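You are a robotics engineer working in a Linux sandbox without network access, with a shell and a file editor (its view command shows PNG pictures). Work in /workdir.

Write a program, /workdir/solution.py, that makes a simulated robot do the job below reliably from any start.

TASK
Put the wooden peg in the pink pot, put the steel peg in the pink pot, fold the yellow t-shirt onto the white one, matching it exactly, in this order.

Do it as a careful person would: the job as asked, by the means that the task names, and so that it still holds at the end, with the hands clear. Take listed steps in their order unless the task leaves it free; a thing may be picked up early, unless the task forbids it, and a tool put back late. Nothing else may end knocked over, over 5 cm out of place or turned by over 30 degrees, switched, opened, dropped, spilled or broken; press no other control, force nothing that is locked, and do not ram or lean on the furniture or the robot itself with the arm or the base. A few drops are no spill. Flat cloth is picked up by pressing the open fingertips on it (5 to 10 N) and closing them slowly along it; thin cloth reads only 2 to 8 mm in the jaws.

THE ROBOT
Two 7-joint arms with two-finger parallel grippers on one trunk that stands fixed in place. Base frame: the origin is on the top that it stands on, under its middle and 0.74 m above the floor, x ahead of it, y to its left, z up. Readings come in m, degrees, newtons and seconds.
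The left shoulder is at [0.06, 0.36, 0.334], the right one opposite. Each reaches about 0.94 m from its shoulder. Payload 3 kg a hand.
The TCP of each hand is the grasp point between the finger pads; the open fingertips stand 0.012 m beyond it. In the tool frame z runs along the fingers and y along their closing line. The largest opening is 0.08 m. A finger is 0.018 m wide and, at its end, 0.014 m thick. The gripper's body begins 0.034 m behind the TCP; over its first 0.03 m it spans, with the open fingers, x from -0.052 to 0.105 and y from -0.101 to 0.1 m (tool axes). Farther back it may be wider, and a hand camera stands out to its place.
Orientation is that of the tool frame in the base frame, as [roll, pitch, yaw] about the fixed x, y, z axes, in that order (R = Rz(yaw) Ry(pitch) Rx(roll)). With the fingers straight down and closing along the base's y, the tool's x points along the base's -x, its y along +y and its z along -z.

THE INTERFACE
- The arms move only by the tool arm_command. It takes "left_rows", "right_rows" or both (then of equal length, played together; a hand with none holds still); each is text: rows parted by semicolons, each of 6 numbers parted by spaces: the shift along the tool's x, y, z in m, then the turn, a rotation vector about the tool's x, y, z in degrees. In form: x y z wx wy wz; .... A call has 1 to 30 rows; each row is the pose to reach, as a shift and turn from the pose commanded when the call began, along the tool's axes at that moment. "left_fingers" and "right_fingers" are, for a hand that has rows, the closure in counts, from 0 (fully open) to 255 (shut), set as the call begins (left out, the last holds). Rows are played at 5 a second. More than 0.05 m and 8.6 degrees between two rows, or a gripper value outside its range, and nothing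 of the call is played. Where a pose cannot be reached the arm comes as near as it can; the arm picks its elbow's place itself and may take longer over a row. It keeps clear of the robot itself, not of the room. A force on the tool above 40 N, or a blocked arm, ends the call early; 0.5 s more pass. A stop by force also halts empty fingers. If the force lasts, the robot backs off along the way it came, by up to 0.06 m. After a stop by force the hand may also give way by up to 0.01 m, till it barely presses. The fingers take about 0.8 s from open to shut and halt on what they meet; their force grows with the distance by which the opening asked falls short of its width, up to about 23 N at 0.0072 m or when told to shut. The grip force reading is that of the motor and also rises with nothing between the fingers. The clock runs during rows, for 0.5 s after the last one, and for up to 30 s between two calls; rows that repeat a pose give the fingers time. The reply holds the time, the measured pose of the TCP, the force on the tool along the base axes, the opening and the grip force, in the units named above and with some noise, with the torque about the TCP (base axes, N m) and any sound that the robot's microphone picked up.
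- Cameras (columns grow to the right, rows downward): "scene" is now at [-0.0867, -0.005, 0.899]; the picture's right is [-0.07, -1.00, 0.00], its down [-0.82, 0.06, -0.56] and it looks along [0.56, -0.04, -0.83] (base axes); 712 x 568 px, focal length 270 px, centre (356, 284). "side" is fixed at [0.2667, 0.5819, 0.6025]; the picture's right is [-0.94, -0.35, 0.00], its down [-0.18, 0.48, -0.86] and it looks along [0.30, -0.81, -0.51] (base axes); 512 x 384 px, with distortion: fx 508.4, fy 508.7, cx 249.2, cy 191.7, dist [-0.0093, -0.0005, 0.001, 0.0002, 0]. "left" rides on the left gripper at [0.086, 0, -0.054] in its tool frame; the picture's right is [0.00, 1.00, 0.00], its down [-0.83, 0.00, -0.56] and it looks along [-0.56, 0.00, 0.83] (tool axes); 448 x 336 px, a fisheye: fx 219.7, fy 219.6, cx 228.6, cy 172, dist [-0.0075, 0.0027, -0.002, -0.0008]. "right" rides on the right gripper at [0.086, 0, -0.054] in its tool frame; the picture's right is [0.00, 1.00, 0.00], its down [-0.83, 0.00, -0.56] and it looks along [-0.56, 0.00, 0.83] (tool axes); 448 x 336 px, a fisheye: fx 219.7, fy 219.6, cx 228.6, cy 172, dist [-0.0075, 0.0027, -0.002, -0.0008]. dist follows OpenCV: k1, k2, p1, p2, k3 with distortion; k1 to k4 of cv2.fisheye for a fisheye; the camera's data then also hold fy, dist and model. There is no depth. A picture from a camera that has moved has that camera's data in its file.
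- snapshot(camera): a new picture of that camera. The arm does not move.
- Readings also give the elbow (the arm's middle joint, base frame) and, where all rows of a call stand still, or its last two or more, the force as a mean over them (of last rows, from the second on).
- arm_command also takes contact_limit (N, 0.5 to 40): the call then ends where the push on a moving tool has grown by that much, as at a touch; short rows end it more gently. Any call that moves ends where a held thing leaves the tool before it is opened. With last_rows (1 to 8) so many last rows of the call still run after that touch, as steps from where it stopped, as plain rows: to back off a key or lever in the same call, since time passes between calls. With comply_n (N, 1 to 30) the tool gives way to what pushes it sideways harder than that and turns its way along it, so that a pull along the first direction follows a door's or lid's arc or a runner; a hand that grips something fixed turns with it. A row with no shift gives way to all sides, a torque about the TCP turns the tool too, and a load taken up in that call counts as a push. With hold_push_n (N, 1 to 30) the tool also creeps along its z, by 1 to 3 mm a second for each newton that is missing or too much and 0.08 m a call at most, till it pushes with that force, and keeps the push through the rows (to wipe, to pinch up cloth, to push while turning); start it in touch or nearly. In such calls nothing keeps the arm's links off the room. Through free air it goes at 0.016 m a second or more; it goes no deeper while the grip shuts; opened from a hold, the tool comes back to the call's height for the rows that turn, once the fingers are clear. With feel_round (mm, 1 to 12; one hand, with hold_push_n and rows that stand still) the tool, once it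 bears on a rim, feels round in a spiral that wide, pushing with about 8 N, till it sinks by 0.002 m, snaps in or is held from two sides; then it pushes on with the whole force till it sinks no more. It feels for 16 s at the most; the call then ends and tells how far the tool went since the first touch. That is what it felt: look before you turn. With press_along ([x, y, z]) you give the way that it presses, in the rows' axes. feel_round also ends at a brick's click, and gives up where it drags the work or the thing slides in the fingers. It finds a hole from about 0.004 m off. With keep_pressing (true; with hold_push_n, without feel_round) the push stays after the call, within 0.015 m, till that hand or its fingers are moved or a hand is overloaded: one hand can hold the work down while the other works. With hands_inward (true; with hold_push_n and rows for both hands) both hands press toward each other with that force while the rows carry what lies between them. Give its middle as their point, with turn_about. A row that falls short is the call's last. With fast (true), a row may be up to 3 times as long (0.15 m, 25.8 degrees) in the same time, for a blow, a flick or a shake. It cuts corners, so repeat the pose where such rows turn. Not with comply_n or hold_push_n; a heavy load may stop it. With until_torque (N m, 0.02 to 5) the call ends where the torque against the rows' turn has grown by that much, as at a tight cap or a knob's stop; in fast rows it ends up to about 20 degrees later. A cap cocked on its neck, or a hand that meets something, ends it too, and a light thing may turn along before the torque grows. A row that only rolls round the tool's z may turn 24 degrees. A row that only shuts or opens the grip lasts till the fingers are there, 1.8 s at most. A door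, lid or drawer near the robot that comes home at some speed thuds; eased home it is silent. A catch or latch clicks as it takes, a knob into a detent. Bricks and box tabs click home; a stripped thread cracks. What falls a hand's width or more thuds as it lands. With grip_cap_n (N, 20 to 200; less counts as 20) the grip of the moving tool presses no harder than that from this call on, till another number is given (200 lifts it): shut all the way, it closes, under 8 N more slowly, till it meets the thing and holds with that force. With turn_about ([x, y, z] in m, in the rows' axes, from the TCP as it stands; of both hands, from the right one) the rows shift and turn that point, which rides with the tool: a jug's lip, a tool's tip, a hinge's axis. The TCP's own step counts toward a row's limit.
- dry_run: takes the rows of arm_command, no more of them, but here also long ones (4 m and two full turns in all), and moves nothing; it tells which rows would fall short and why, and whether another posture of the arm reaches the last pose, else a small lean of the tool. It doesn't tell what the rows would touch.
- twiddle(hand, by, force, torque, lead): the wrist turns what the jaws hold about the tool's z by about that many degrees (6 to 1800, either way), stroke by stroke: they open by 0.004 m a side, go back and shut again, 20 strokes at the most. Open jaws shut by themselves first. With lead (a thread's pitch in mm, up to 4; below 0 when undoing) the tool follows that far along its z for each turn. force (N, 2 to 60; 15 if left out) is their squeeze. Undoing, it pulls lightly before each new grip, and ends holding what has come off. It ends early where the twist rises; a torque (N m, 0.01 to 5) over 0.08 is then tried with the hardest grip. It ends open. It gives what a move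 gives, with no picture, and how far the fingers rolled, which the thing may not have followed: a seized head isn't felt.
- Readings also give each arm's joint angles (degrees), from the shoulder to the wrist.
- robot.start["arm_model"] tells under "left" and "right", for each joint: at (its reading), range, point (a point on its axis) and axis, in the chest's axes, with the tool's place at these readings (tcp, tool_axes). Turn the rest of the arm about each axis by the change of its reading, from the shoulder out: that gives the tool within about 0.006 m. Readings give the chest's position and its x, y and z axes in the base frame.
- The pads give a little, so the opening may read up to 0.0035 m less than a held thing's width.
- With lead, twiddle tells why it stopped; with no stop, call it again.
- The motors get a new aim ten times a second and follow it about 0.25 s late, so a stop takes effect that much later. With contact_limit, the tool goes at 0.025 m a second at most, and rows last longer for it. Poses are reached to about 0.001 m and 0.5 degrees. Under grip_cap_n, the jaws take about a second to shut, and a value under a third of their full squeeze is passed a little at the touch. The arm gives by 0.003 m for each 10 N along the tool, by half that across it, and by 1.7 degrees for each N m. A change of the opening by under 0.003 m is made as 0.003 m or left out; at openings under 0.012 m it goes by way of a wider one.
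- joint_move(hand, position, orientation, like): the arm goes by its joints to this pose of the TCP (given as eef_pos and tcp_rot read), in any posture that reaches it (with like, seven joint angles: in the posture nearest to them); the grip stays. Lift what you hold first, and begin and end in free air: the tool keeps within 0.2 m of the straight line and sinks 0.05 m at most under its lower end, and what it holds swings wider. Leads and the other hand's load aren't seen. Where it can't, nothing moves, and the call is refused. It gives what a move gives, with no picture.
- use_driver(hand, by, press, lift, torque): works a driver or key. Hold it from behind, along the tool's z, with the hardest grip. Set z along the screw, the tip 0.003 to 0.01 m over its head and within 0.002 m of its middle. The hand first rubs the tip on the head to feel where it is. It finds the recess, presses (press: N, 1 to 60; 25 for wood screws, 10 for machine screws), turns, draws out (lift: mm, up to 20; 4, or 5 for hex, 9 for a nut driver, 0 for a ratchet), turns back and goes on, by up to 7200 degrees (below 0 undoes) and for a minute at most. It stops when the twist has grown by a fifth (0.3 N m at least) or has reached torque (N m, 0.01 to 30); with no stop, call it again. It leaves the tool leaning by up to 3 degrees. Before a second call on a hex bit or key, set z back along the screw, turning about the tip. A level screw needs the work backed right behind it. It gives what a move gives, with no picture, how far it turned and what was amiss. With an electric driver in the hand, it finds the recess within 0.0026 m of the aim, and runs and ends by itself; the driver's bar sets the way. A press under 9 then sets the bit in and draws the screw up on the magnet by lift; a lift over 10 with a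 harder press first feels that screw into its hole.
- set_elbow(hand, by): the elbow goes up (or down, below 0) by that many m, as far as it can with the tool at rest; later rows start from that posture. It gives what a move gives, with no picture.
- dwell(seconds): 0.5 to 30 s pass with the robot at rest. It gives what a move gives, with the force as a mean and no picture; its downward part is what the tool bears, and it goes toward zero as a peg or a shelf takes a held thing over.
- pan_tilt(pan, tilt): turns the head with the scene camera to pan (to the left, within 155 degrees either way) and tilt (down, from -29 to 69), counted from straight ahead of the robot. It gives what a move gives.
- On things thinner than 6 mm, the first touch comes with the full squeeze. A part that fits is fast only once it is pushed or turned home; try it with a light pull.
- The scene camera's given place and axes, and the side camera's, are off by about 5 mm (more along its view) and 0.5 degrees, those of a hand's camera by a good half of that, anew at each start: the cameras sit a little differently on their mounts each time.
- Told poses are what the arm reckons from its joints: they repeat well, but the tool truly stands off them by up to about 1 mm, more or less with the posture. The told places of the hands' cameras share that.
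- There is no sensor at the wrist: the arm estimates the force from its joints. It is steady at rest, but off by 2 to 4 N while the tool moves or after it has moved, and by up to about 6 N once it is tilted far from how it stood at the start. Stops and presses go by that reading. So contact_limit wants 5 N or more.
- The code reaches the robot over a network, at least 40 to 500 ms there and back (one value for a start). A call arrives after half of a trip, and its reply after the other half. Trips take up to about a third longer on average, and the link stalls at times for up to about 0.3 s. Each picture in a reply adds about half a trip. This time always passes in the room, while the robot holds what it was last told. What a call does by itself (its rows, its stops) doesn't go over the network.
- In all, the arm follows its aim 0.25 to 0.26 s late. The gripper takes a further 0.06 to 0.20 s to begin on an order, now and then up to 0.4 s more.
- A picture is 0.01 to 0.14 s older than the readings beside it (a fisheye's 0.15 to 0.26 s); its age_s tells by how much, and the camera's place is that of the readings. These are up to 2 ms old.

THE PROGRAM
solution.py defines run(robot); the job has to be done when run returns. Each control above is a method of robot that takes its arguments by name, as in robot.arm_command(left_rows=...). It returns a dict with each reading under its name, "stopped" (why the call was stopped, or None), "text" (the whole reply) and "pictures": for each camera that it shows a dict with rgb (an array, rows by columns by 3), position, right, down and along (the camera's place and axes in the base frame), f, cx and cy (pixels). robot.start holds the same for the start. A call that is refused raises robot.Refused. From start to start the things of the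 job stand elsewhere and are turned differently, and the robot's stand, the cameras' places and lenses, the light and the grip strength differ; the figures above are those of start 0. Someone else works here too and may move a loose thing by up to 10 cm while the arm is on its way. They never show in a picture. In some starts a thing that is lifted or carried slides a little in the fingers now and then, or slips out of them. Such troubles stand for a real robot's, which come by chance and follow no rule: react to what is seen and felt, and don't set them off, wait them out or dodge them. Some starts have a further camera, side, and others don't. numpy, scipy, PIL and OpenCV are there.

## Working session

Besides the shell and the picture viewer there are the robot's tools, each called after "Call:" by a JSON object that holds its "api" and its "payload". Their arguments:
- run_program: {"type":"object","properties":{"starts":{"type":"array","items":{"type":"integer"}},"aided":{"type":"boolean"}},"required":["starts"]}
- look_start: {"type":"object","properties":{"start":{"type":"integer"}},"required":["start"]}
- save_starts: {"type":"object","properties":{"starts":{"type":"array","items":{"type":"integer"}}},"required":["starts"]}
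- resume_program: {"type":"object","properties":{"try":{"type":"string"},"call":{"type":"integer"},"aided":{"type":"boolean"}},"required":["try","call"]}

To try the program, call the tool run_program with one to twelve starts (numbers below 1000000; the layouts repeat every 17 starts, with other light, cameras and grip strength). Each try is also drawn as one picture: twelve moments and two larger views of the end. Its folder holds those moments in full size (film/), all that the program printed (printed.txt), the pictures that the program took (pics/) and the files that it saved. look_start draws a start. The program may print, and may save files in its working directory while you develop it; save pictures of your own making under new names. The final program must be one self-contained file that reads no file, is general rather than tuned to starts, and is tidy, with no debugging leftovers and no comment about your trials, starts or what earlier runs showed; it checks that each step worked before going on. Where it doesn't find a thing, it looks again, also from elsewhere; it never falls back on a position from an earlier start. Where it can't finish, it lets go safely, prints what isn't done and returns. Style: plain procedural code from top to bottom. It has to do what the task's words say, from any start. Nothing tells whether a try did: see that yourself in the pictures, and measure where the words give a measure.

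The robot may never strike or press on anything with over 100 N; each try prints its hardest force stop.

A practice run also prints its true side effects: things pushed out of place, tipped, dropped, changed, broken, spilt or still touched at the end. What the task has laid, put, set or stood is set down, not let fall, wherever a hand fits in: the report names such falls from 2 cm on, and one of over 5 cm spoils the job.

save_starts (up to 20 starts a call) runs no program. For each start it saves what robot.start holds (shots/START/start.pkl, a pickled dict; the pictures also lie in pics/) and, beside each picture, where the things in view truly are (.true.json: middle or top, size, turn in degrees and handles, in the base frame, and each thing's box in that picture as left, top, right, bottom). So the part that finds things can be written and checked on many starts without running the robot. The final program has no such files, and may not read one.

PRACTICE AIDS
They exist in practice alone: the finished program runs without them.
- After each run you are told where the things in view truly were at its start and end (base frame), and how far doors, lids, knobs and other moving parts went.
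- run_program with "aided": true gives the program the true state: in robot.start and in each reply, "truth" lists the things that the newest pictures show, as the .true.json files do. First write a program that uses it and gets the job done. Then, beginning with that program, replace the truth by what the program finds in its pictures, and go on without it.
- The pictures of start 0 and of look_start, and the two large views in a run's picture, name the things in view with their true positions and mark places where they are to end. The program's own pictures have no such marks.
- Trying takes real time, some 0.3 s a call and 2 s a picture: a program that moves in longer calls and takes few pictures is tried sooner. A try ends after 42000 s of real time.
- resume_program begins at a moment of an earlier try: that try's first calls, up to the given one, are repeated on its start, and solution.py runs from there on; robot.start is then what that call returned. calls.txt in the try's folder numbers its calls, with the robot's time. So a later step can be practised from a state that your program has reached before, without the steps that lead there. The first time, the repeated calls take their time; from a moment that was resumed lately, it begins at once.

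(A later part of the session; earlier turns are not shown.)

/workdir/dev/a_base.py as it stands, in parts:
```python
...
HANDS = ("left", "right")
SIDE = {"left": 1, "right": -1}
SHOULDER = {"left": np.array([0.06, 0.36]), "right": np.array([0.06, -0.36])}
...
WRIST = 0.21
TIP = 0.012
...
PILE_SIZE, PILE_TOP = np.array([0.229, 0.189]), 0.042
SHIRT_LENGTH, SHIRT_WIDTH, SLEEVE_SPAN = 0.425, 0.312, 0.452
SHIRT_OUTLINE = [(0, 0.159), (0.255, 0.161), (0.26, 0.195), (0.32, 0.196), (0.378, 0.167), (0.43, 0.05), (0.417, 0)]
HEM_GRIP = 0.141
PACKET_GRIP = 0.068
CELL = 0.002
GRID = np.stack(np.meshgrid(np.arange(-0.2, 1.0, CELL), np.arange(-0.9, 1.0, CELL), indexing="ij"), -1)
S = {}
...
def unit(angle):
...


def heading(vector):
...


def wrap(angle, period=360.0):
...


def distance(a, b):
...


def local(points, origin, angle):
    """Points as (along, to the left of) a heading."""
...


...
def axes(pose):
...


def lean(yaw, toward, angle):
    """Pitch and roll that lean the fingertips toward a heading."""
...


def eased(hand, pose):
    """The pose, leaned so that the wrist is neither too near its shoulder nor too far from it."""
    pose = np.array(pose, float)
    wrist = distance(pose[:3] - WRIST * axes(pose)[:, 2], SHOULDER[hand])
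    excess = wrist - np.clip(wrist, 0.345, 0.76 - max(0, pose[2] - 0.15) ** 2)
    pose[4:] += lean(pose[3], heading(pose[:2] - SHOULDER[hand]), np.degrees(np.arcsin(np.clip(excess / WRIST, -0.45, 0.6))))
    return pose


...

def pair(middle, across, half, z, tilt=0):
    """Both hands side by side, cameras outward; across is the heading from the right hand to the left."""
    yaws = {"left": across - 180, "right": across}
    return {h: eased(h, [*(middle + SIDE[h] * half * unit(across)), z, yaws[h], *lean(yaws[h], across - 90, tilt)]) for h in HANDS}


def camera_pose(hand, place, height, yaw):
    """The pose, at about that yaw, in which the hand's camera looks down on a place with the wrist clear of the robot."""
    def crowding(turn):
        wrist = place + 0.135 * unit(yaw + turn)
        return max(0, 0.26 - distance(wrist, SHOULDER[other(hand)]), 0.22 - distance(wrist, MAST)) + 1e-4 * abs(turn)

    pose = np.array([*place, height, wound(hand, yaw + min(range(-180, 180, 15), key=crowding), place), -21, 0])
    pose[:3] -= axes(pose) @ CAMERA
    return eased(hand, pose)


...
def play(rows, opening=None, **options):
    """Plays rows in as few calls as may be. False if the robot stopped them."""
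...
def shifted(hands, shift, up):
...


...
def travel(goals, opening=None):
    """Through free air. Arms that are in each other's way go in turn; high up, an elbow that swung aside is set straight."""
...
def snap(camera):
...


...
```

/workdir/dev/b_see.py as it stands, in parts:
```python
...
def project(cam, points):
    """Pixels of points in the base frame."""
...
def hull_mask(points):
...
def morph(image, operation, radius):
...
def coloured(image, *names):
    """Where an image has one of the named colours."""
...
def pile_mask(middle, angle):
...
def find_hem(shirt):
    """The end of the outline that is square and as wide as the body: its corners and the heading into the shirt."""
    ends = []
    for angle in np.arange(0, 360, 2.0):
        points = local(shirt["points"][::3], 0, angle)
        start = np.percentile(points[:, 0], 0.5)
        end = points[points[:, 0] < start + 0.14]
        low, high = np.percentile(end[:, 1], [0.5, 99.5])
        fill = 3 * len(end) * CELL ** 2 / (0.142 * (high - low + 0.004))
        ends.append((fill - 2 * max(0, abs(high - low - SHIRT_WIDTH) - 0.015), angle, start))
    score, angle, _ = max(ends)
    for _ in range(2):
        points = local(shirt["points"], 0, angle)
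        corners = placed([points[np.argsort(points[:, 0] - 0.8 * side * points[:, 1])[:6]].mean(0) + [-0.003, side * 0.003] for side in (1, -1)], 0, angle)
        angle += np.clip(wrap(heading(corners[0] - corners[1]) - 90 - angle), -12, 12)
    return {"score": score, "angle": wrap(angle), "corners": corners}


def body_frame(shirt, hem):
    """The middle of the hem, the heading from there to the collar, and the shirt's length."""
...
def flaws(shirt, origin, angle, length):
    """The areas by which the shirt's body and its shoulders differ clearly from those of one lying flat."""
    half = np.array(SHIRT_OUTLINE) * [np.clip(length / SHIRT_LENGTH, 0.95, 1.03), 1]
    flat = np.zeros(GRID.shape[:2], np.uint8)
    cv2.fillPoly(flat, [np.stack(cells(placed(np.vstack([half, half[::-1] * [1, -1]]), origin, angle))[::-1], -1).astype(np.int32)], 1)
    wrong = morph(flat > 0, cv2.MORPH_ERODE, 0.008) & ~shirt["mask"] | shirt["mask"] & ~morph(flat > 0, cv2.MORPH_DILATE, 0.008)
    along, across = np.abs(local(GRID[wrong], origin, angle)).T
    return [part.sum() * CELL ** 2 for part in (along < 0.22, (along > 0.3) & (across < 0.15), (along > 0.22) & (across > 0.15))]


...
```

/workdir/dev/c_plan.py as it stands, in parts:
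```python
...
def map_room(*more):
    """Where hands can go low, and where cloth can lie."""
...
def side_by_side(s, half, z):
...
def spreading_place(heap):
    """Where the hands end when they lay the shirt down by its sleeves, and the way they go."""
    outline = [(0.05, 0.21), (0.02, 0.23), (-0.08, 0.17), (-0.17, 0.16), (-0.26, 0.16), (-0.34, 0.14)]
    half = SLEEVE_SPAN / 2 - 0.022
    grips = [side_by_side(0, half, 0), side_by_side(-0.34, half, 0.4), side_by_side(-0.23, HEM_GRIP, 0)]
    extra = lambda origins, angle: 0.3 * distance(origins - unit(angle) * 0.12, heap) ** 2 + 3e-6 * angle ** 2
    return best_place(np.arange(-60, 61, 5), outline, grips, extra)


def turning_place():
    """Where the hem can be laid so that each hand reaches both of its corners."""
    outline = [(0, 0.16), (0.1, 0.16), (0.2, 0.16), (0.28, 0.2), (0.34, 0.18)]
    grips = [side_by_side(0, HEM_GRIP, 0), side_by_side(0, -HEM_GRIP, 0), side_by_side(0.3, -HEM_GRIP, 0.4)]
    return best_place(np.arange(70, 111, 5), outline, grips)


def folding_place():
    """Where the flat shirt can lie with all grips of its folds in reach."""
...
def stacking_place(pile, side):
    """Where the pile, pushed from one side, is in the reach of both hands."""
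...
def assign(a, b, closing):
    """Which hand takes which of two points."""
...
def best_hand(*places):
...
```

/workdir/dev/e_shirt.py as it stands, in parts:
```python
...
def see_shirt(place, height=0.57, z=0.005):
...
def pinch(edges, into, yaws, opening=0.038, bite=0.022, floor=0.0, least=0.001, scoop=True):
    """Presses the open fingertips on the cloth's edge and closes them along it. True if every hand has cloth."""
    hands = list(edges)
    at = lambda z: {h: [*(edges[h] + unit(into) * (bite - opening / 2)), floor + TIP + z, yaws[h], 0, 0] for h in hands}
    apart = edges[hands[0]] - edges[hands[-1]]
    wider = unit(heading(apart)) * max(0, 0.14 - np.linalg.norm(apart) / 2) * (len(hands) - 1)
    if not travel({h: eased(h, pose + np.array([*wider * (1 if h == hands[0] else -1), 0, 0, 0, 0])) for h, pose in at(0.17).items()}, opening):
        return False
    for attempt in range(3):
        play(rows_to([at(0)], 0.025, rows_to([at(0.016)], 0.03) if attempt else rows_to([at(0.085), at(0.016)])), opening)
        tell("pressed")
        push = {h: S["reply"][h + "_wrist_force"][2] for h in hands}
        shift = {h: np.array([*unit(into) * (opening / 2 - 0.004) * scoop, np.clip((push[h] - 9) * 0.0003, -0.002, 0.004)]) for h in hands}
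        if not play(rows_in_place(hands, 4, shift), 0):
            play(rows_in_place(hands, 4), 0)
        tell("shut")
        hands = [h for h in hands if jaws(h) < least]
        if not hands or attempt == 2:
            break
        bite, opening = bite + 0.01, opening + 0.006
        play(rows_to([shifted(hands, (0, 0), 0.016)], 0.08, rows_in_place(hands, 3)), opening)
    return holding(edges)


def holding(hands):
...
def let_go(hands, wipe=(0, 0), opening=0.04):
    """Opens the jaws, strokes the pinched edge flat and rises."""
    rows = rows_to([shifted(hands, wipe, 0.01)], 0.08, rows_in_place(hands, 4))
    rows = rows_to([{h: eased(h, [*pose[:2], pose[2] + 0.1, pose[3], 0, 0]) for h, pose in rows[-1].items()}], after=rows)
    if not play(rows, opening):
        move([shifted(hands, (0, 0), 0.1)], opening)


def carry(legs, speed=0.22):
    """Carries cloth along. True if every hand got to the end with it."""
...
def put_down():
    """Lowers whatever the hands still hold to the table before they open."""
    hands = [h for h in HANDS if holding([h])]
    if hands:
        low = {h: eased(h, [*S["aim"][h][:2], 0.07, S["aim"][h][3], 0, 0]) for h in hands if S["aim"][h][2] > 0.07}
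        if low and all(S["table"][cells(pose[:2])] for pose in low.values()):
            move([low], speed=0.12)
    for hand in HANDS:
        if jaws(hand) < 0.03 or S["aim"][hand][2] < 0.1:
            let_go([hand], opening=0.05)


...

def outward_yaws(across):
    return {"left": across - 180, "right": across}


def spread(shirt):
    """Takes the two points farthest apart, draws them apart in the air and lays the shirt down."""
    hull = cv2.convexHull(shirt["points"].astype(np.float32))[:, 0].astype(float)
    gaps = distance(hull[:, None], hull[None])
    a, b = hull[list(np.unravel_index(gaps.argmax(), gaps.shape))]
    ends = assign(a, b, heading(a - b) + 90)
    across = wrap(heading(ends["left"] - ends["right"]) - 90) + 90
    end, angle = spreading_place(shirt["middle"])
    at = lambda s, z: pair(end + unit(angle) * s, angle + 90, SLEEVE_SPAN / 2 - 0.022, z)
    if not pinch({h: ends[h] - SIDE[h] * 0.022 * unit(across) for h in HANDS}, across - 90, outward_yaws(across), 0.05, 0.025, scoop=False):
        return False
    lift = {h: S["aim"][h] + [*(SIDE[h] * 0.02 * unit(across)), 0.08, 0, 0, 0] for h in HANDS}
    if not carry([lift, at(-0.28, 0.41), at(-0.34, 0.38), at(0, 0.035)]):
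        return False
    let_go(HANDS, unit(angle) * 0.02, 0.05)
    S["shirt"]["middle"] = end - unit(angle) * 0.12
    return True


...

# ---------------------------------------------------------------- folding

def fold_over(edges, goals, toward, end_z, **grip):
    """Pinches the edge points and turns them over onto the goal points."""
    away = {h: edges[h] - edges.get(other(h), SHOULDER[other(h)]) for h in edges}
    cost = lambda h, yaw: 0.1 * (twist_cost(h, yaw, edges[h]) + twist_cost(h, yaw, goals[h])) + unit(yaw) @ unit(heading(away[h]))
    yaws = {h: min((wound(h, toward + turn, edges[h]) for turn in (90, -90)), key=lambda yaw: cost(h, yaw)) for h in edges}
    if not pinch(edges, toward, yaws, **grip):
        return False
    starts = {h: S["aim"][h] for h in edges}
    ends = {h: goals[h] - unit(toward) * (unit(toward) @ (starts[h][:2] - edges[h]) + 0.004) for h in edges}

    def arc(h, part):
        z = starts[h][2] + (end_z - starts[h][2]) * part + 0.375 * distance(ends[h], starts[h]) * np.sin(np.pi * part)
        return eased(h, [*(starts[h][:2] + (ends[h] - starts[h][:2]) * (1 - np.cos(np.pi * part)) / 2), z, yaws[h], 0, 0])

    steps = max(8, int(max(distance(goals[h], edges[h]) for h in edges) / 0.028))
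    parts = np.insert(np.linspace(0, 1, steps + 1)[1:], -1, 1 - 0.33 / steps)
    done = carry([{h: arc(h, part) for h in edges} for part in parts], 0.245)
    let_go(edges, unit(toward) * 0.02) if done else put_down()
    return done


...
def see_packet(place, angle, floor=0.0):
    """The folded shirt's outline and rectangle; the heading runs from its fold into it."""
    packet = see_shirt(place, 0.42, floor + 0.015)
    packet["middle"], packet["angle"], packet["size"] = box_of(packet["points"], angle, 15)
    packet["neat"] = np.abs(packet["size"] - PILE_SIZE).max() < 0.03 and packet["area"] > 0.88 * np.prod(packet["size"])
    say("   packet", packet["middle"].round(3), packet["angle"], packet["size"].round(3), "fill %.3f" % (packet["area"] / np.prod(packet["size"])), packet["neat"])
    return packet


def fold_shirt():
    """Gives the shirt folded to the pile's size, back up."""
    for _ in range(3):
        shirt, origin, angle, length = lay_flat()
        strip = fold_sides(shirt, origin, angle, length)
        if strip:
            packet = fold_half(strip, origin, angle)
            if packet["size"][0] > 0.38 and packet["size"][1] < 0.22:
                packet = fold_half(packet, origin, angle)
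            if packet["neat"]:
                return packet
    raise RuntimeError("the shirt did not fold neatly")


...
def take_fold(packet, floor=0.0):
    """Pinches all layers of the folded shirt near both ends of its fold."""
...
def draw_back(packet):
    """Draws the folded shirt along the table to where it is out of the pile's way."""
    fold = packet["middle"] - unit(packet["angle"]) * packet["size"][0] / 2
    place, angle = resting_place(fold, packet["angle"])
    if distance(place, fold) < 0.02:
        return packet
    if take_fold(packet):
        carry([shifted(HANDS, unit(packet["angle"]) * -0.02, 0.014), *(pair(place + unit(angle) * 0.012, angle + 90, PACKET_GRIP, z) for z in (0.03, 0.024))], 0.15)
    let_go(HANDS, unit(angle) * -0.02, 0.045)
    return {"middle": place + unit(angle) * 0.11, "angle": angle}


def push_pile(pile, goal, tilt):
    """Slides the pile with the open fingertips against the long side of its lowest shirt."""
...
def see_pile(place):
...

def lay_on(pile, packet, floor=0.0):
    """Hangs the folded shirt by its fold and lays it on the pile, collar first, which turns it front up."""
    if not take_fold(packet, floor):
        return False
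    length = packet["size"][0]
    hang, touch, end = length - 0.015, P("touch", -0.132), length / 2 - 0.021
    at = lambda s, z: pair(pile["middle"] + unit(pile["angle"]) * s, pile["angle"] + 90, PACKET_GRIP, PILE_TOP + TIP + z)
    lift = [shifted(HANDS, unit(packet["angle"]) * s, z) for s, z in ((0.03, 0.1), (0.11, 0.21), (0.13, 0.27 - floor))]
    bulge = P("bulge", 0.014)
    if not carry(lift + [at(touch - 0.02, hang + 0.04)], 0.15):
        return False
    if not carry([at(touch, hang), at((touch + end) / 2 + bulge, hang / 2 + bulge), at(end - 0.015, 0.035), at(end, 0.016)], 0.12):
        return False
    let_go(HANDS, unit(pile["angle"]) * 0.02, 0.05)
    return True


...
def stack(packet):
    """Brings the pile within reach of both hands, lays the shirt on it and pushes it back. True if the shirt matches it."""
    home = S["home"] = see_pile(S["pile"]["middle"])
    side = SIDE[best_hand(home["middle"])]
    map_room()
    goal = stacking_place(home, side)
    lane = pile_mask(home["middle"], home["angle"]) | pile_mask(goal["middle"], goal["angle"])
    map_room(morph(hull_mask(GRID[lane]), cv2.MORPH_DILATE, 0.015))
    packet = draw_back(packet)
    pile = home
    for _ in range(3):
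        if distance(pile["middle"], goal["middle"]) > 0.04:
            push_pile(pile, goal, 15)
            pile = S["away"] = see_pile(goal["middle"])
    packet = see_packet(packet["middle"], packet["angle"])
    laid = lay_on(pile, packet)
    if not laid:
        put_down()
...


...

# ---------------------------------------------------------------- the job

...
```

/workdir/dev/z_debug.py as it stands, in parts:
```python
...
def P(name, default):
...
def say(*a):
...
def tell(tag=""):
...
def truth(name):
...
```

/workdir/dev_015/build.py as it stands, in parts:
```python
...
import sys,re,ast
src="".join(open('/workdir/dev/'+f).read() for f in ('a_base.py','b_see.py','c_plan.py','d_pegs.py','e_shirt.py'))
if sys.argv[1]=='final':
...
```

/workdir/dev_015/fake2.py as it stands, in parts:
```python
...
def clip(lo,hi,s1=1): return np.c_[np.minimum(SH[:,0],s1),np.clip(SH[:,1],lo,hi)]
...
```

View /workdir/v/m.png

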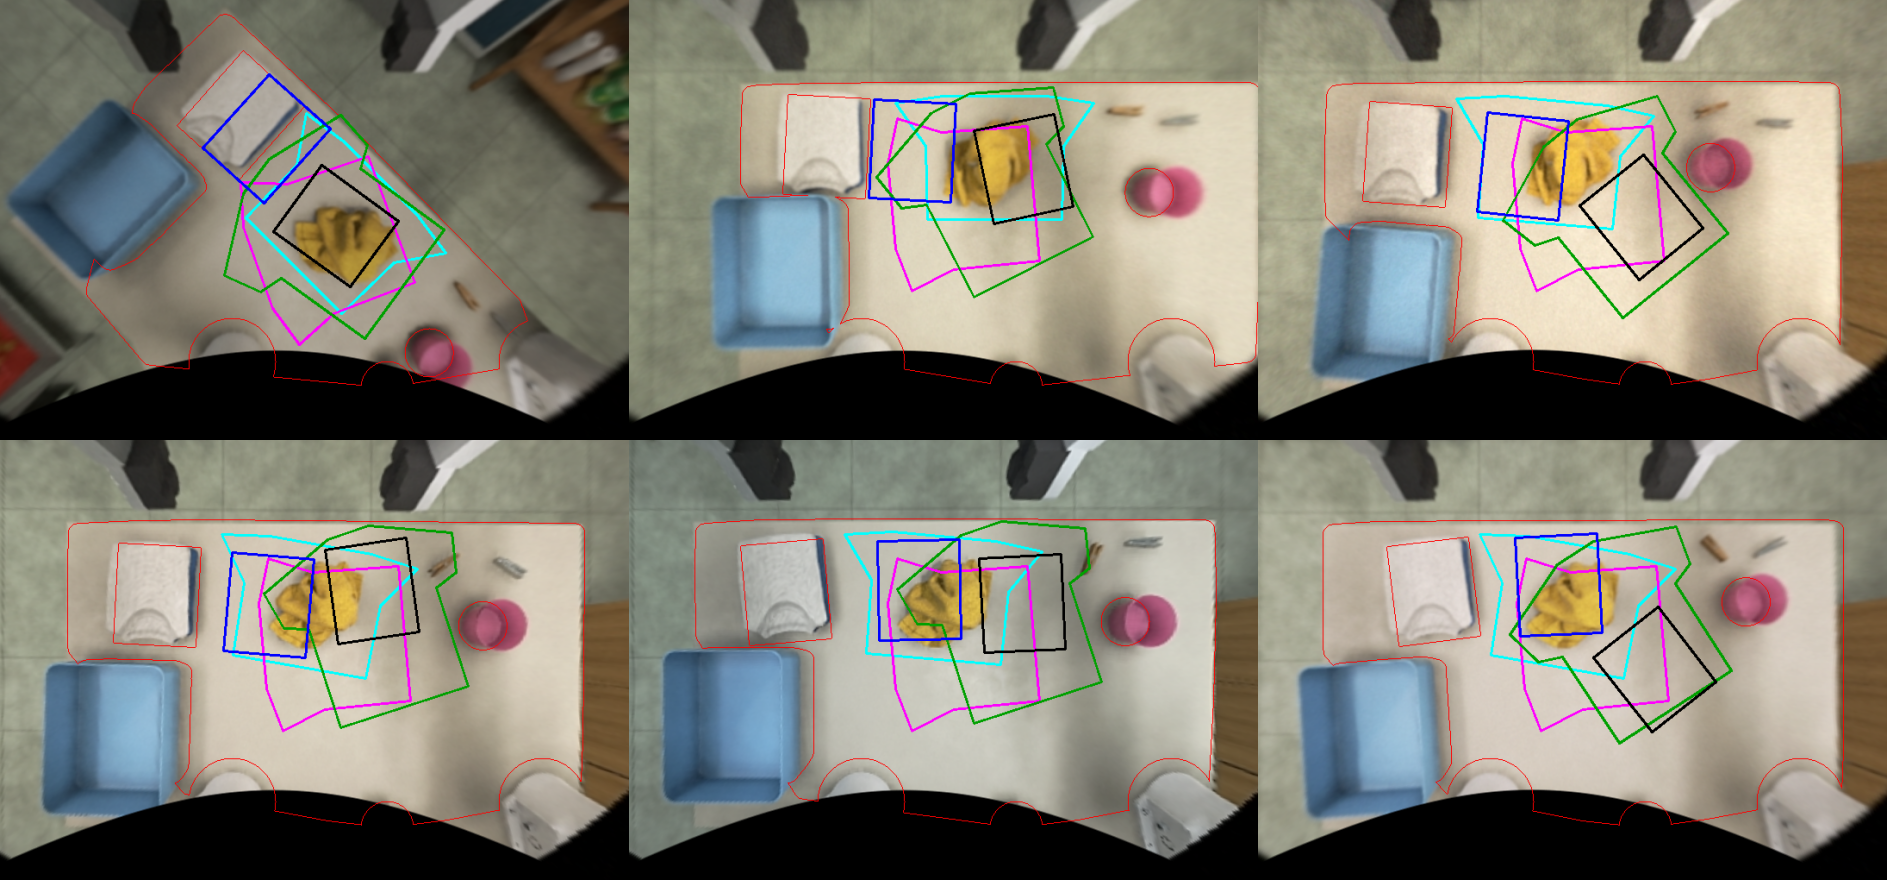

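```bash
cd /workdir && rm -rf dev_017 && cp -r dev dev_017 && python3 - <<'EOF'
import re
def sub(path, old, new, n=1):
    t=open(path).read(); assert t.count(old)>=1, (path, old); assert n==0 or t.count(old)==n, (path, old, t.count(old)); open(path,'w').write(t.replace(old,new))
A,B,C,E=['dev/'+f for f in ('a_base.py','b_see.py','c_plan.py','e_shirt.py')]
sub(A,'''def eased(hand, pose):
    """The pose, leaned so that the wrist is neither too near its shoulder nor too far from it."""
    pose = np.array(pose, float)
    wrist = distance(pose[:3] - WRIST * axes(pose)[:, 2], SHOULDER[hand])
    excess = wrist - np.clip(wrist, 0.345, 0.76 - max(0, pose[2] - 0.15) ** 2)
    pose[4:] += lean(pose[3], heading(pose[:2] - SHOULDER[hand]), np.degrees(np.arcsin(np.clip(excess / WRIST, -0.45, 0.6))))
    return pose
''','''def eased(poses):
    """The hands' poses, leaned so that no wrist is too near its shoulder or too far from it. Close hands give way together."""
    leaned = {h: np.array(pose, float) for h, pose in poses.items()}
    for hand, pose in poses.items():
        wrist = distance(pose[:3] - WRIST * axes(pose)[:, 2], SHOULDER[hand])
        excess = wrist - np.clip(wrist, 0.345, 0.76 - max(0, pose[2] - 0.15) ** 2)
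        angle = np.degrees(np.arcsin(np.clip(excess / WRIST, -0.45, 0.6)))
        for h in poses:
            if h == hand or excess < 0 and distance(poses[h], pose) < 0.2:
                leaned[h][4:] += lean(poses[h][3], heading(pose[:2] - SHOULDER[hand]), angle)
    return leaned
''')
sub(A,'''    yaws = {"left": across - 180, "right": across}
    return {h: eased(h, [*(middle + SIDE[h] * half * unit(across)), z, yaws[h], *lean(yaws[h], across - 90, tilt)]) for h in HANDS}
''','''    return eased({h: [*(middle + SIDE[h] * half * unit(across)), z, yaw, *lean(yaw, across - 90, tilt)] for h, yaw in outward_yaws(across).items()})
''')
sub(A,'''def pair(middle''','''def outward_yaws(across):
    return {"left": across - 180, "right": across}


def pair(middle''')
sub(A,"    return eased(hand, pose)\n","    return eased({hand: pose})[hand]\n")
sub(A,"HEM_GRIP = 0.141","HEM_GRIP = 0.142")
sub(E,'''def outward_yaws(across):
    return {"left": across - 180, "right": across}


''','')
sub(E,'''travel({h: eased(h, pose + np.array([*wider * (1 if h == hands[0] else -1), 0, 0, 0, 0])) for h, pose in at(0.17).items()}, opening)''',
'''travel(eased({h: pose + np.array([*wider * (1 if h == hands[0] else -1), 0, 0, 0, 0]) for h, pose in at(0.17).items()}), opening)''')
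sub(E,'''[{h: eased(h, [*pose[:2], pose[2] + 0.1, pose[3], 0, 0]) for h, pose in rows[-1].items()}]''','''[eased({h: [*pose[:2], pose[2] + 0.1, pose[3], 0, 0] for h, pose in rows[-1].items()})]''')
sub(E,'''low = {h: eased(h, [*S["aim"][h][:2], 0.07, S["aim"][h][3], 0, 0]) for h in hands if S["aim"][h][2] > 0.07}''','''low = eased({h: [*S["aim"][h][:2], 0.07, S["aim"][h][3], 0, 0] for h in hands if S["aim"][h][2] > 0.07})''')
sub(E,'''return eased(h, [*(starts[h][:2] + (ends[h] - starts[h][:2]) * (1 - np.cos(np.pi * part)) / 2), z, yaws[h], 0, 0])''','''return [*(starts[h][:2] + (ends[h] - starts[h][:2]) * (1 - np.cos(np.pi * part)) / 2), z, yaws[h], 0, 0]''')
sub(E,'''carry([{h: arc(h, part) for h in edges} for part in parts], 0.245)''','''carry([eased({h: arc(h, part) for h in edges}) for part in parts], 0.245)''')
sub(E,'''lift = [shifted(HANDS, unit(packet["angle"]) * s, z) for''','''lift = [eased(shifted(HANDS, unit(packet["angle"]) * s, z)) for''')

t=open(E).read()
i,j=t.index("def spread(shirt)"),t.index("# ---------------------------------------------------------------- folding")
t=t[:i]+'''def spread(points):
    """Takes the two points of the shirt that are farthest apart, draws them apart in the air and lays it down."""
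    hull = cv2.convexHull(points.astype(np.float32))[:, 0].astype(float)
    gaps = distance(hull[:, None], hull[None])
    a, b = hull[list(np.unravel_index(gaps.argmax(), gaps.shape))]
    ends = assign(a, b, heading(a - b) + 90)
    across = wrap(heading(ends["left"] - ends["right"]) - 90) + 90
    end, angle = spreading_place(points.mean(0))
    at = lambda s, z: pair(end + unit(angle) * s, angle + 90, SLEEVE_SPAN / 2 - 0.022, z)
    if not pinch({h: ends[h] - SIDE[h] * 0.022 * unit(across) for h in HANDS}, across - 90, outward_yaws(across), 0.05, 0.025, scoop=False):
        return None
    lift = {h: S["aim"][h] + [*(SIDE[h] * 0.02 * unit(across)), 0.08, 0, 0, 0] for h in HANDS}
    if not carry([lift, at(-0.28, 0.41), at(-0.34, 0.38), at(0, 0.035)]):
        return None
    let_go(HANDS, unit(angle) * 0.02, 0.05)
    S["shirt"]["middle"] = end - unit(angle) * 0.12
    return "spread"


def print_in_sight():
    """Whether the head's camera sees the print on the shirt that hangs by its hem."""
    cam = snap("scene")
    middle = (S["aim"]["left"] + S["aim"]["right"])[:3] / 2 - [0, 0, 0.3]
    column, row = project(cam, middle).astype(int)
    count = coloured(cam["rgb"], "teal")[max(row - 14, 0):row + 14, max(column - 18, 0):column + 18].sum()
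    say("   print pixels", count)
    return count > 12


def shake(toward):
    """Shakes the hanging shirt out and lets it come to rest."""
    play([shifted(HANDS, unit(toward) * 0.045 * (-1) ** k, 0) for k in range(6)] + [shifted(HANDS, (0, 0), 0)] * 4, fast=True)
    tell("shaken")
    return holding(HANDS)


def hang_out(hem, faces_right):
    """Hangs the shirt by its hem. Lays it back up for folding or, if it faces the wrong way, aside for the hands to change corners."""
    corners = dict(zip(HANDS, hem["corners"]))
    across = wrap(heading(corners["left"] - corners["right"]) - 90) + 90
    if not -25 < across < 205:
        corners, across = dict(zip(HANDS, hem["corners"][::-1])), wrap(across + 90) + 90
    half = min(HEM_GRIP, distance(*hem["corners"]) / 2)
    origin, angle = folding_place()
    at = lambda s, z, tilt=0: pair(origin + unit(angle) * s, angle + 90, half, z, tilt)
    if not pinch({h: corners[h] - SIDE[h] * 0.014 * unit(across) for h in HANDS}, hem["angle"], outward_yaws(across), 0.035, 0.02):
        return None
    if not (carry([shifted(HANDS, unit(hem["angle"]) * 0.08, 0.2), at(0.27, 0.5)]) and shake(angle) and carry([at(0.42, 0.48, 10)], 0.15)):
        return None
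    if faces_right or faces_right is None and print_in_sight():
        outcome, legs = "flat", [at(0.42, 0.44, 10), at(0.24, 0.25), at(0.07, 0.07), at(0, 0.025)]
    else:
        start, across = origin + unit(angle) * 0.3, angle + 90
        origin, angle = turning_place()
        at = lambda s, z: pair(origin + unit(angle) * s, angle - 90 + 70 * (z - 0.024), half, z)
        halfway = pair((start + origin + unit(angle) * 0.2) / 2, (across + angle - 60) / 2, half, 0.48)
        outcome, legs = "aside", [halfway, at(0.3, 0.47), at(0.3, 0.43), at(0.11, 0.24), at(0.165, 0.185), at(0.05, 0.06), at(0, 0.024)]
    if not carry(legs):
        return None
    let_go(HANDS, unit(angle) * -0.02)
    S["shirt"]["middle"] = origin + unit(angle) * 0.2
    return outcome


def lay_flat():
    """Works the shirt until it lies open and back up. Gives it with its frame."""
    outcome, lays = None, 0
    for _ in range(10):
        shirt = see_shirt(S["shirt"]["middle"])
        hem = find_hem(shirt)
        origin, angle, length = body_frame(shirt, hem)
        wrong = flaws(shirt, origin, angle, length)
        say("   hem score %.3f length %.3f" % (hem["score"], length), origin.round(3), angle, wrong * 1e4, outcome)
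        is_open = outcome == "flat" and hem["score"] > 0.9 and shirt["area"] > 0.12 and length > SHIRT_LENGTH - 0.035
        back_up = shirt["print"] < 0.0005
        lays += outcome == "flat"
        if is_open and back_up and np.all(wrong < FLAW_LIMITS * (1 + lays) / 2):
            return shirt, origin, angle, length
        if hem["score"] < 0.85 or shirt["area"] < 0.06:
            outcome = spread(shirt["points"])
        elif outcome == "flat" and lays % 3 == 0:
            outcome = spread(shirt["points"][local(shirt["points"], origin, angle)[:, 0] > 0.6 * length])
        else:
            outcome = hang_out(hem, True if outcome == "aside" else back_up if is_open else None)
        if not outcome:
            put_down()
    raise RuntimeError("the shirt could not be laid flat")


'''+t[j:]
i,j=t.index("def lay_on("),t.index("# ---------------------------------------------------------------- the job")
t=t[:i]+'''def lay_on(pile, packet, floor):
    """Hangs the pinched shirt by its fold and lays it on the pile, collar first, which turns it front up."""
    length = packet["size"][0]
    hang, touch, end = length - 0.015, P("touch", -0.132), length / 2 - 0.021
    at = lambda s, z: pair(pile["middle"] + unit(pile["angle"]) * s, pile["angle"] + 90, PACKET_GRIP, PILE_TOP + TIP + z)
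    lift = [eased(shifted(HANDS, unit(packet["angle"]) * s, z)) for s, z in ((0.03, 0.1), (0.11, 0.21), (0.13, 0.27))]
    bulge = P("bulge", 0.014)
    down = [at(touch, hang), at((touch + end) / 2 + bulge, hang / 2 + bulge), at(end - 0.015, 0.035), at(end, 0.016)]
    if carry(lift + [at(touch - 0.02, hang + 0.04)], 0.15) and carry(down, 0.12):
        let_go(HANDS, unit(pile["angle"]) * 0.02, 0.05)


def matches(packet, pile):
    """Whether the shirt lies front up and square on the pile, neither over its edges nor short of them."""
    low, high = np.percentile(local(packet["points"], pile["middle"], pile["angle"]), [0.2, 99.8], axis=0)
    over = np.concatenate([high, -low]) - np.tile(PILE_SIZE / 2, 2)
    say("   misfit", over.round(3))
    return packet["neat"] and packet["print"] > 0.0005 and over.max() < 0.015 and over.min() > -0.025


def stack(packet):
    """Brings the pile within reach of both hands, lays the shirt on it and pushes it back. True if the shirt matches it."""
    home = pile = S["home"] = see_pile(S["pile"]["middle"])
    map_room()
    goal = stacking_place(home, SIDE[best_hand(home["middle"])])
    lane = pile_mask(home["middle"], home["angle"]) | pile_mask(goal["middle"], goal["angle"])
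    map_room(morph(hull_mask(GRID[lane]), cv2.MORPH_DILATE, 0.015))
    place, angle, floor = *draw_back(packet), 0.0
    for _ in range(3):
        if distance(pile["middle"], goal["middle"]) > 0.04:
            push_pile(pile, goal, 15)
            pile = S["away"] = see_pile(goal["middle"])
    for tries_left in (3, 2, 1, 0):
        packet = see_packet(place, angle, floor)
        done = floor > 0 and matches(packet, pile)
        if done and not (P("relay", False) and tries_left == 2) or not packet["neat"] or not tries_left:
            break
        if take_fold(packet, floor):
            lay_on(pile, packet, floor)
            place, angle, floor = pile["middle"], pile["angle"] + 180, PILE_TOP
        put_down()
    snap("side") if "side" in S["robot"].start["pictures"] else None  # DEBUG
    return_pile(pile, packet)
    return done


def return_pile(pile, packet):
    """Pushes the pile back to where it stood. If the shirt covers it, that shows how far it went."""
    home, covered = S["home"], distance(packet["middle"], pile["middle"]) < 0.15
    for _ in range(3):
        if distance(pile["middle"], home["middle"]) < 0.025:
            break
        push_pile(pile, home, 32)
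        if covered:
            before, packet = packet, see_packet(home["middle"], home["angle"] + 180, PILE_TOP)
            pile = {"middle": pile["middle"] + packet["middle"] - before["middle"], "angle": pile["angle"] + wrap(packet["angle"] - before["angle"])}
        else:
            pile = see_pile(home["middle"])
        say("   back", pile, home, truth("folded white"), truth("folded blue"))
    S["away"] = distance(pile["middle"], home["middle"]) > 0.045


'''+t[j:]
open(E,'w').write(t)
sub(E,'''        return packet
    if take_fold(packet):''','''        return packet["middle"], packet["angle"]
    if take_fold(packet):''')
sub(E,'''    return {"middle": place + unit(angle) * 0.11, "angle": angle}''','''    return place + unit(angle) * 0.11, angle''')
sub(E,'''"""Draws the folded shirt along the table to where it is out of the pile's way."""''','''"""Draws the folded shirt along the table to where it is out of the pile's way. Gives its middle and heading there."""''')
sub(E,'''def lay_on(pile, packet, floor):''','''def lay_on(pile, packet):''')
sub(E,'''lay_on(pile, packet, floor)''','''lay_on(pile, packet)''')
sub(E,'''    for _ in range(3):
        shirt, origin, angle, length = lay_flat()''','''    for _ in range(2):
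        shirt, origin, angle, length = lay_flat()''')
sub(A,"HEM_GRIP = 0.142","FLAW_LIMITS = np.array([0.0008, 0.0006, 0.0045])\nHEM_GRIP = 0.142")
sub(B,'''"""The areas by which the shirt's body and its shoulders differ clearly from those of one lying flat."""''','''"""The areas by which the shirt's body, shoulders and sleeves differ clearly from those of one lying flat."""''')
sub(B,'''return [part.sum() * CELL ** 2 for part in (along < 0.22, (along > 0.3) & (across < 0.15), (along > 0.22) & (across > 0.15))]''','''return np.sum([along < 0.22, (along > 0.3) & (across < 0.15), (along > 0.22) & (across > 0.15)], axis=1) * CELL ** 2''')
sub(C,'''side_by_side(0, -HEM_GRIP, 0), side_by_side(0.3, -HEM_GRIP, 0.4)]''','''side_by_side(0, -HEM_GRIP, 0)]''')
sub(C,'''side_by_side(-0.23, HEM_GRIP, 0)]''','''side_by_side(-0.26, HEM_GRIP, 0)]''')
sub(C,'''0.3 * distance(origins - unit(angle) * 0.12, heap) ** 2 + 3e-6 * angle ** 2''','''0.1 * distance(origins - unit(angle) * 0.12, heap) ** 2 + 6e-6 * angle ** 2''')
EOF
python3 dev/build.py '{}' && python3 dev/t8.py runs/015_start134 runs/015_start136 runs/015_start137 runs/015_start139 runs/015_start127 runs/015_start133 | grep -v '^[0-9]' | cut -c1-80; python3 dev/t11.py 009_start2 010_start104 2 | cut -c1-160 | tail -32
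```

```text
/workdir/runs/015_start134 {'middle': array([0.63068641, 0.33998357]), 'angle': 
   place [0.47 0.04] -45 cost 0.0164
   place [ 0.39 -0.01] 110 cost 0.0043
   place [ 0.24 -0.04] 54 cost 0.0523
   stack (np.float64(0.0037588944376411664), (np.float64(0.5771559661014891), np
   place [0.31 0.03] 54.0 cost 0.0012
/workdir/runs/015_start136 {'middle': array([0.55945084, 0.44040414]), 'angle': 
   place [0.64 0.04] 0 cost 0.0040
   place [ 0.44 -0.02] 90 cost 0.0023
   place [ 0.28 -0.04] 27 cost 0.0099
   stack (np.float64(0.007354141802176766), (np.float64(0.5489836491466308), np.
   place [ 0.4  -0.04] 12.0 cost 0.0019
/workdir/runs/015_start137 {'middle': array([0.541218  , 0.55211761]), 'angle': 
   place [0.65 0.15] 0 cost 0.0053
   place [0.44 0.  ] 90 cost 0.0023
   place [ 0.26 -0.07] 39 cost 0.0075
   stack (np.float64(0.007841290295397221), (np.float64(0.5129953197682061), np.
   place [ 0.31 -0.06] 39.0 cost 0.0015
/workdir/runs/015_start139 {'middle': array([0.53881604, 0.53457089]), 'angle': 
   place [0.64 0.17] -5 cost 0.0042
   place [0.44 0.  ] 90 cost 0.0023
   place [ 0.28 -0.04] 18 cost 0.0104
   stack (np.float64(0.007575843464667125), (np.float64(0.516155542767885), np.f
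   place [0.44 0.02] 8.0 cost 0.0009
/workdir/runs/015_start127 {'middle': array([0.54589579, 0.53460159]), 'angle': 
   place [0.64 0.18] -5 cost 0.0039
   place [0.44 0.  ] 90 cost 0.0023
   place [ 0.29 -0.05] 18 cost 0.0094
   stack (np.float64(0.008517962912527963), (np.float64(0.5513060403027848), np.
   place [ 0.41 -0.02] 3.0 cost 0.0012
/workdir/runs/015_start133 {'middle': array([0.54768346, 0.49099658]), 'angle': 
   place [0.65 0.12] 0 cost 0.0045
   place [0.44 0.  ] 90 cost 0.0023
   place [ 0.28 -0.08] 33 cost 0.0069
   stack (np.float64(0.007935504699150919), (np.float64(0.5628608906081889), np.
   place [ 0.28 -0.09] 38.0 cost 0.0022
see: area 0.0426 print 0.0020 None
   packet [0.539 0.262] 185 [0.222 0.193] fill 0.994 True
   misfit [0.0010 0.018 0.0010 0.0020]
see: area 0.0418 print 0.0016 None
   packet [0.545 0.491] 183 [0.222 0.191] fill 0.987 True
   misfit [-0.0010 0.241 0.0030 -0.228]
see: area 0.0418 print 0.0016 None
   packet [0.545 0.491] 183 [0.222 0.191] fill 0.987 True
   misfit [-0.0010 0.241 0.0030 -0.228]
   not found from [0 0] 0 0
   not found from [0 0] 0.200 90
   not found from [-0.050 0.150] 0.250 90
   not found from [-0.050 -0.150] 0.250 90
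   not found from [-0.150 0] 0.300 0
TROUBLE the pile was not found Traceback (most recent call last):
  File "/workdir/solution.py", line 1116, in run
    need(stack(packet), "the shirt does not lie squarely on the pile")
         ~~~~~^^^^^^^^
  File "/workdir/solution.py", line 1079, in stack
    return_pile(pile, packet)
    ~~~~~~~~~~~^^^^^^^^^^^^^^
  File "/workdir/solution.py", line 1094, in return_pile
    pile = see_pile(home["middle"])
  File "/workdir/solution.py", line 1032, in see_pile
    pile = need(search(find_pile, "left", place, 0.42), "the pile was not found")
  File "/workdir/solution.py", line 508, in need
    raise RuntimeError(trouble)
RuntimeError: the pile was not found

Stopped: the pile was not found
Not done: match it to the white one; push the pile back to its place
276.59999999999985 45 [(201.0, 'right', [0.65, 0.18, 0.17], -52, np.float64(0.79)), (201.0, 'right', [0.64, 0.2, 0.14], -51, np.float64(0.81)), (201.0, 'right',
```

```bash
cd /workdir && python3 dev/build.py '{156:{"relay":True}}'
```

```text
(no output)
```

Call:
{"api": "run_program", "payload": {"starts": [151,153,154,149,156,144], "aided": true}}

```text
start 151: the program ran to its end; ended at 419 s after 162 calls; force stops 0; side effects: none; picture: runs/018_start151/film.png
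truly, at the start (base frame, m): wooden peg middle [0.219, -0.171, 0.008], turned 38.0 degrees; pink pot middle [0.083, -0.096, 0.025], turned 38.0 degrees; steel peg middle [0.151, -0.259, 0.008], turned 45.0 degrees; yellow t-shirt middle [0.338, 0.102, 0.032], its own corners (two of the hem, then the upper outer ends) [[0.397, 0.049, 0.001], [0.34, 0.094, 0.001], [0.372, 0.206, 0.001], [0.322, 0.009, 0.001]], the middle of its top edge [0.294, 0.177, 0.005], 20% lying open
truly, at the end (base frame, m): wooden peg middle [0.082, -0.096, 0.012], turned -24.0 degrees; pink pot middle [0.083, -0.096, 0.025], turned 38.0 degrees; steel peg middle [0.09, -0.097, 0.028], turned -21.0 degrees; yellow t-shirt middle [0.622, 0.339, 0.052], its own corners (two of the hem, then the upper outer ends) [[0.502, 0.337, 0.035], [0.597, 0.43, 0.051], [0.62, 0.41, 0.054], [0.529, 0.321, 0.053]], the middle of its top edge [0.55, 0.413, 0.025], 30% lying open; folded white t-shirt middle [0.644, 0.333, 0.031], turned 44.0 degrees; folded blue t-shirt middle [0.644, 0.331, 0.01], turned 43.0 degrees; blue washing trug middle [0.457, 0.617, 0.043], turned -45.0 degrees
Done.

start 153: the program ran to its end; ended at 301 s after 137 calls; force stops 1, the hardest at 54 N; side effects: none; picture: runs/018_start153/film.png
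truly, at the start (base frame, m): wooden peg middle [0.642, -0.232, 0.008], turned 88.0 degrees; pink pot middle [0.456, -0.303, 0.025], turned -18.0 degrees; steel peg middle [0.62, -0.354, 0.008], turned 94.0 degrees; yellow t-shirt middle [0.523, 0.079, 0.032], its own corners (two of the hem, then the upper outer ends) [[0.444, 0.075, 0.001], [0.516, 0.083, 0.001], [0.572, -0.019, 0.001], [0.468, 0.156, 0.001]], the middle of its top edge [0.607, 0.057, 0.005], 20% lying open
truly, at the end (base frame, m): wooden peg middle [0.455, -0.301, 0.012], turned 88.0 degrees; pink pot middle [0.456, -0.303, 0.025], turned -18.0 degrees; steel peg middle [0.455, -0.301, 0.028], turned -179.0 degrees; yellow t-shirt middle [0.591, 0.45, 0.057], its own corners (two of the hem, then the upper outer ends) [[0.512, 0.403, 0.047], [0.534, 0.49, 0.046], [0.55, 0.526, 0.063], [0.563, 0.382, 0.066]], the middle of its top edge [0.459, 0.452, 0.043], 28% lying open; folded white t-shirt middle [0.569, 0.455, 0.031], turned 87.0 degrees; folded blue t-shirt middle [0.561, 0.454, 0.01], turned 87.0 degrees; blue washing trug middle [0.297, 0.526, 0.043], turned 1.0 degrees
Done.

start 154: the program ran to its end; ended at 318 s after 135 calls; force stops 1, the hardest at 58 N; side effects: none; picture: runs/018_start154/film.png
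truly, at the start (base frame, m): wooden peg middle [0.646, -0.149, 0.008], turned -71.0 degrees; pink pot middle [0.513, -0.149, 0.025], turned -68.0 degrees; steel peg middle [0.614, -0.293, 0.008], turned 85.0 degrees; yellow t-shirt middle [0.523, 0.179, 0.032], its own corners (two of the hem, then the upper outer ends) [[0.444, 0.175, 0.001], [0.516, 0.183, 0.001], [0.572, 0.081, 0.001], [0.468, 0.256, 0.001]], the middle of its top edge [0.607, 0.157, 0.005], 20% lying open
truly, at the end (base frame, m): wooden peg middle [0.516, -0.149, 0.012], turned -73.0 degrees; pink pot middle [0.513, -0.149, 0.025], turned -68.0 degrees; steel peg middle [0.522, -0.149, 0.028], turned 19.0 degrees; yellow t-shirt middle [0.563, 0.555, 0.055], its own corners (two of the hem, then the upper outer ends) [[0.495, 0.518, 0.058], [0.496, 0.614, 0.053], [0.529, 0.631, 0.058], [0.522, 0.504, 0.059]], the middle of its top edge [0.431, 0.575, 0.043], 29% lying open; folded white t-shirt middle [0.548, 0.558, 0.031], turned 85.0 degrees; folded blue t-shirt middle [0.549, 0.559, 0.01], turned 84.0 degrees; blue washing trug middle [0.229, 0.571, 0.043], turned -5.0 degrees
Done.

start 149: the program ran to its end; ended at 312 s after 142 calls; force stops 0; side effects: none; picture: runs/018_start149/film.png
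truly, at the start (base frame, m): wooden peg middle [0.607, -0.152, 0.008], turned 179.0 degrees; pink pot middle [0.476, -0.206, 0.025], turned 101.0 degrees; steel peg middle [0.65, -0.306, 0.008], turned 108.0 degrees; yellow t-shirt middle [0.523, 0.179, 0.032], its own corners (two of the hem, then the upper outer ends) [[0.444, 0.175, 0.001], [0.516, 0.183, 0.001], [0.572, 0.081, 0.001], [0.468, 0.256, 0.001]], the middle of its top edge [0.607, 0.157, 0.005], 20% lying open
truly, at the end (base frame, m): wooden peg middle [0.48, -0.203, 0.012], turned -180.0 degrees; pink pot middle [0.476, -0.206, 0.025], turned 101.0 degrees; steel peg middle [0.476, -0.203, 0.028], turned -89.0 degrees; yellow t-shirt middle [0.577, 0.562, 0.057], its own corners (two of the hem, then the upper outer ends) [[0.507, 0.52, 0.05], [0.51, 0.62, 0.045], [0.537, 0.623, 0.06], [0.547, 0.506, 0.066]], the middle of its top edge [0.452, 0.556, 0.043], 28% lying open; folded white t-shirt middle [0.556, 0.566, 0.031], turned 92.0 degrees; folded blue t-shirt middle [0.554, 0.561, 0.01], turned 91.0 degrees; blue washing trug middle [0.241, 0.579, 0.043], turned 0.0 degrees
Done.

start 156: the program ran to its end; ended at 308 s after 135 calls; force stops 0; side effects: none; picture: runs/018_start156/film.png
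truly, at the start (base frame, m): wooden peg middle [0.613, -0.123, 0.008], turned -54.0 degrees; pink pot middle [0.47, -0.215, 0.025], turned -54.0 degrees; steel peg middle [0.607, -0.271, 0.008], turned 59.0 degrees; yellow t-shirt middle [0.517, 0.161, 0.032], its own corners (two of the hem, then the upper outer ends) [[0.596, 0.165, 0.001], [0.524, 0.157, 0.001], [0.468, 0.259, 0.001], [0.572, 0.084, 0.001]], the middle of its top edge [0.433, 0.183, 0.005], 20% lying open
truly, at the end (base frame, m): wooden peg middle [0.471, -0.217, 0.012], turned -53.0 degrees; pink pot middle [0.47, -0.215, 0.025], turned -54.0 degrees; steel peg middle [0.473, -0.212, 0.028], turned 38.0 degrees; yellow t-shirt middle [0.548, 0.53, 0.053], its own corners (two of the hem, then the upper outer ends) [[0.469, 0.48, 0.052], [0.472, 0.59, 0.047], [0.512, 0.585, 0.052], [0.502, 0.473, 0.055]], the middle of its top edge [0.428, 0.541, 0.028], 29% lying open; folded white t-shirt middle [0.55, 0.538, 0.031], turned 84.0 degrees; folded blue t-shirt middle [0.551, 0.539, 0.01], turned 84.0 degrees
Done.

start 144: the program ran to its end; ended at 314 s after 128 calls; force stops 0; side effects: none; picture: runs/018_start144/film.png
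truly, at the start (base frame, m): wooden peg middle [0.616, -0.16, 0.008], turned 155.0 degrees; pink pot middle [0.473, -0.251, 0.025], turned -40.0 degrees; steel peg middle [0.654, -0.275, 0.008], turned 90.0 degrees; yellow t-shirt middle [0.517, 0.161, 0.032], its own corners (two of the hem, then the upper outer ends) [[0.596, 0.165, 0.001], [0.524, 0.157, 0.001], [0.468, 0.259, 0.001], [0.572, 0.084, 0.001]], the middle of its top edge [0.433, 0.183, 0.005], 20% lying open
truly, at the end (base frame, m): wooden peg middle [0.472, -0.25, 0.012], turned 155.0 degrees; pink pot middle [0.473, -0.251, 0.025], turned -40.0 degrees; steel peg middle [0.473, -0.261, 0.028], turned -113.0 degrees; yellow t-shirt middle [0.579, 0.528, 0.058], its own corners (two of the hem, then the upper outer ends) [[0.522, 0.462, 0.057], [0.498, 0.588, 0.051], [0.538, 0.564, 0.061], [0.549, 0.472, 0.066]], the middle of its top edge [0.454, 0.537, 0.043], 28% lying open; folded white t-shirt middle [0.551, 0.522, 0.031], turned 91.0 degrees; folded blue t-shirt middle [0.55, 0.517, 0.01], turned 91.0 degrees
Done.
```

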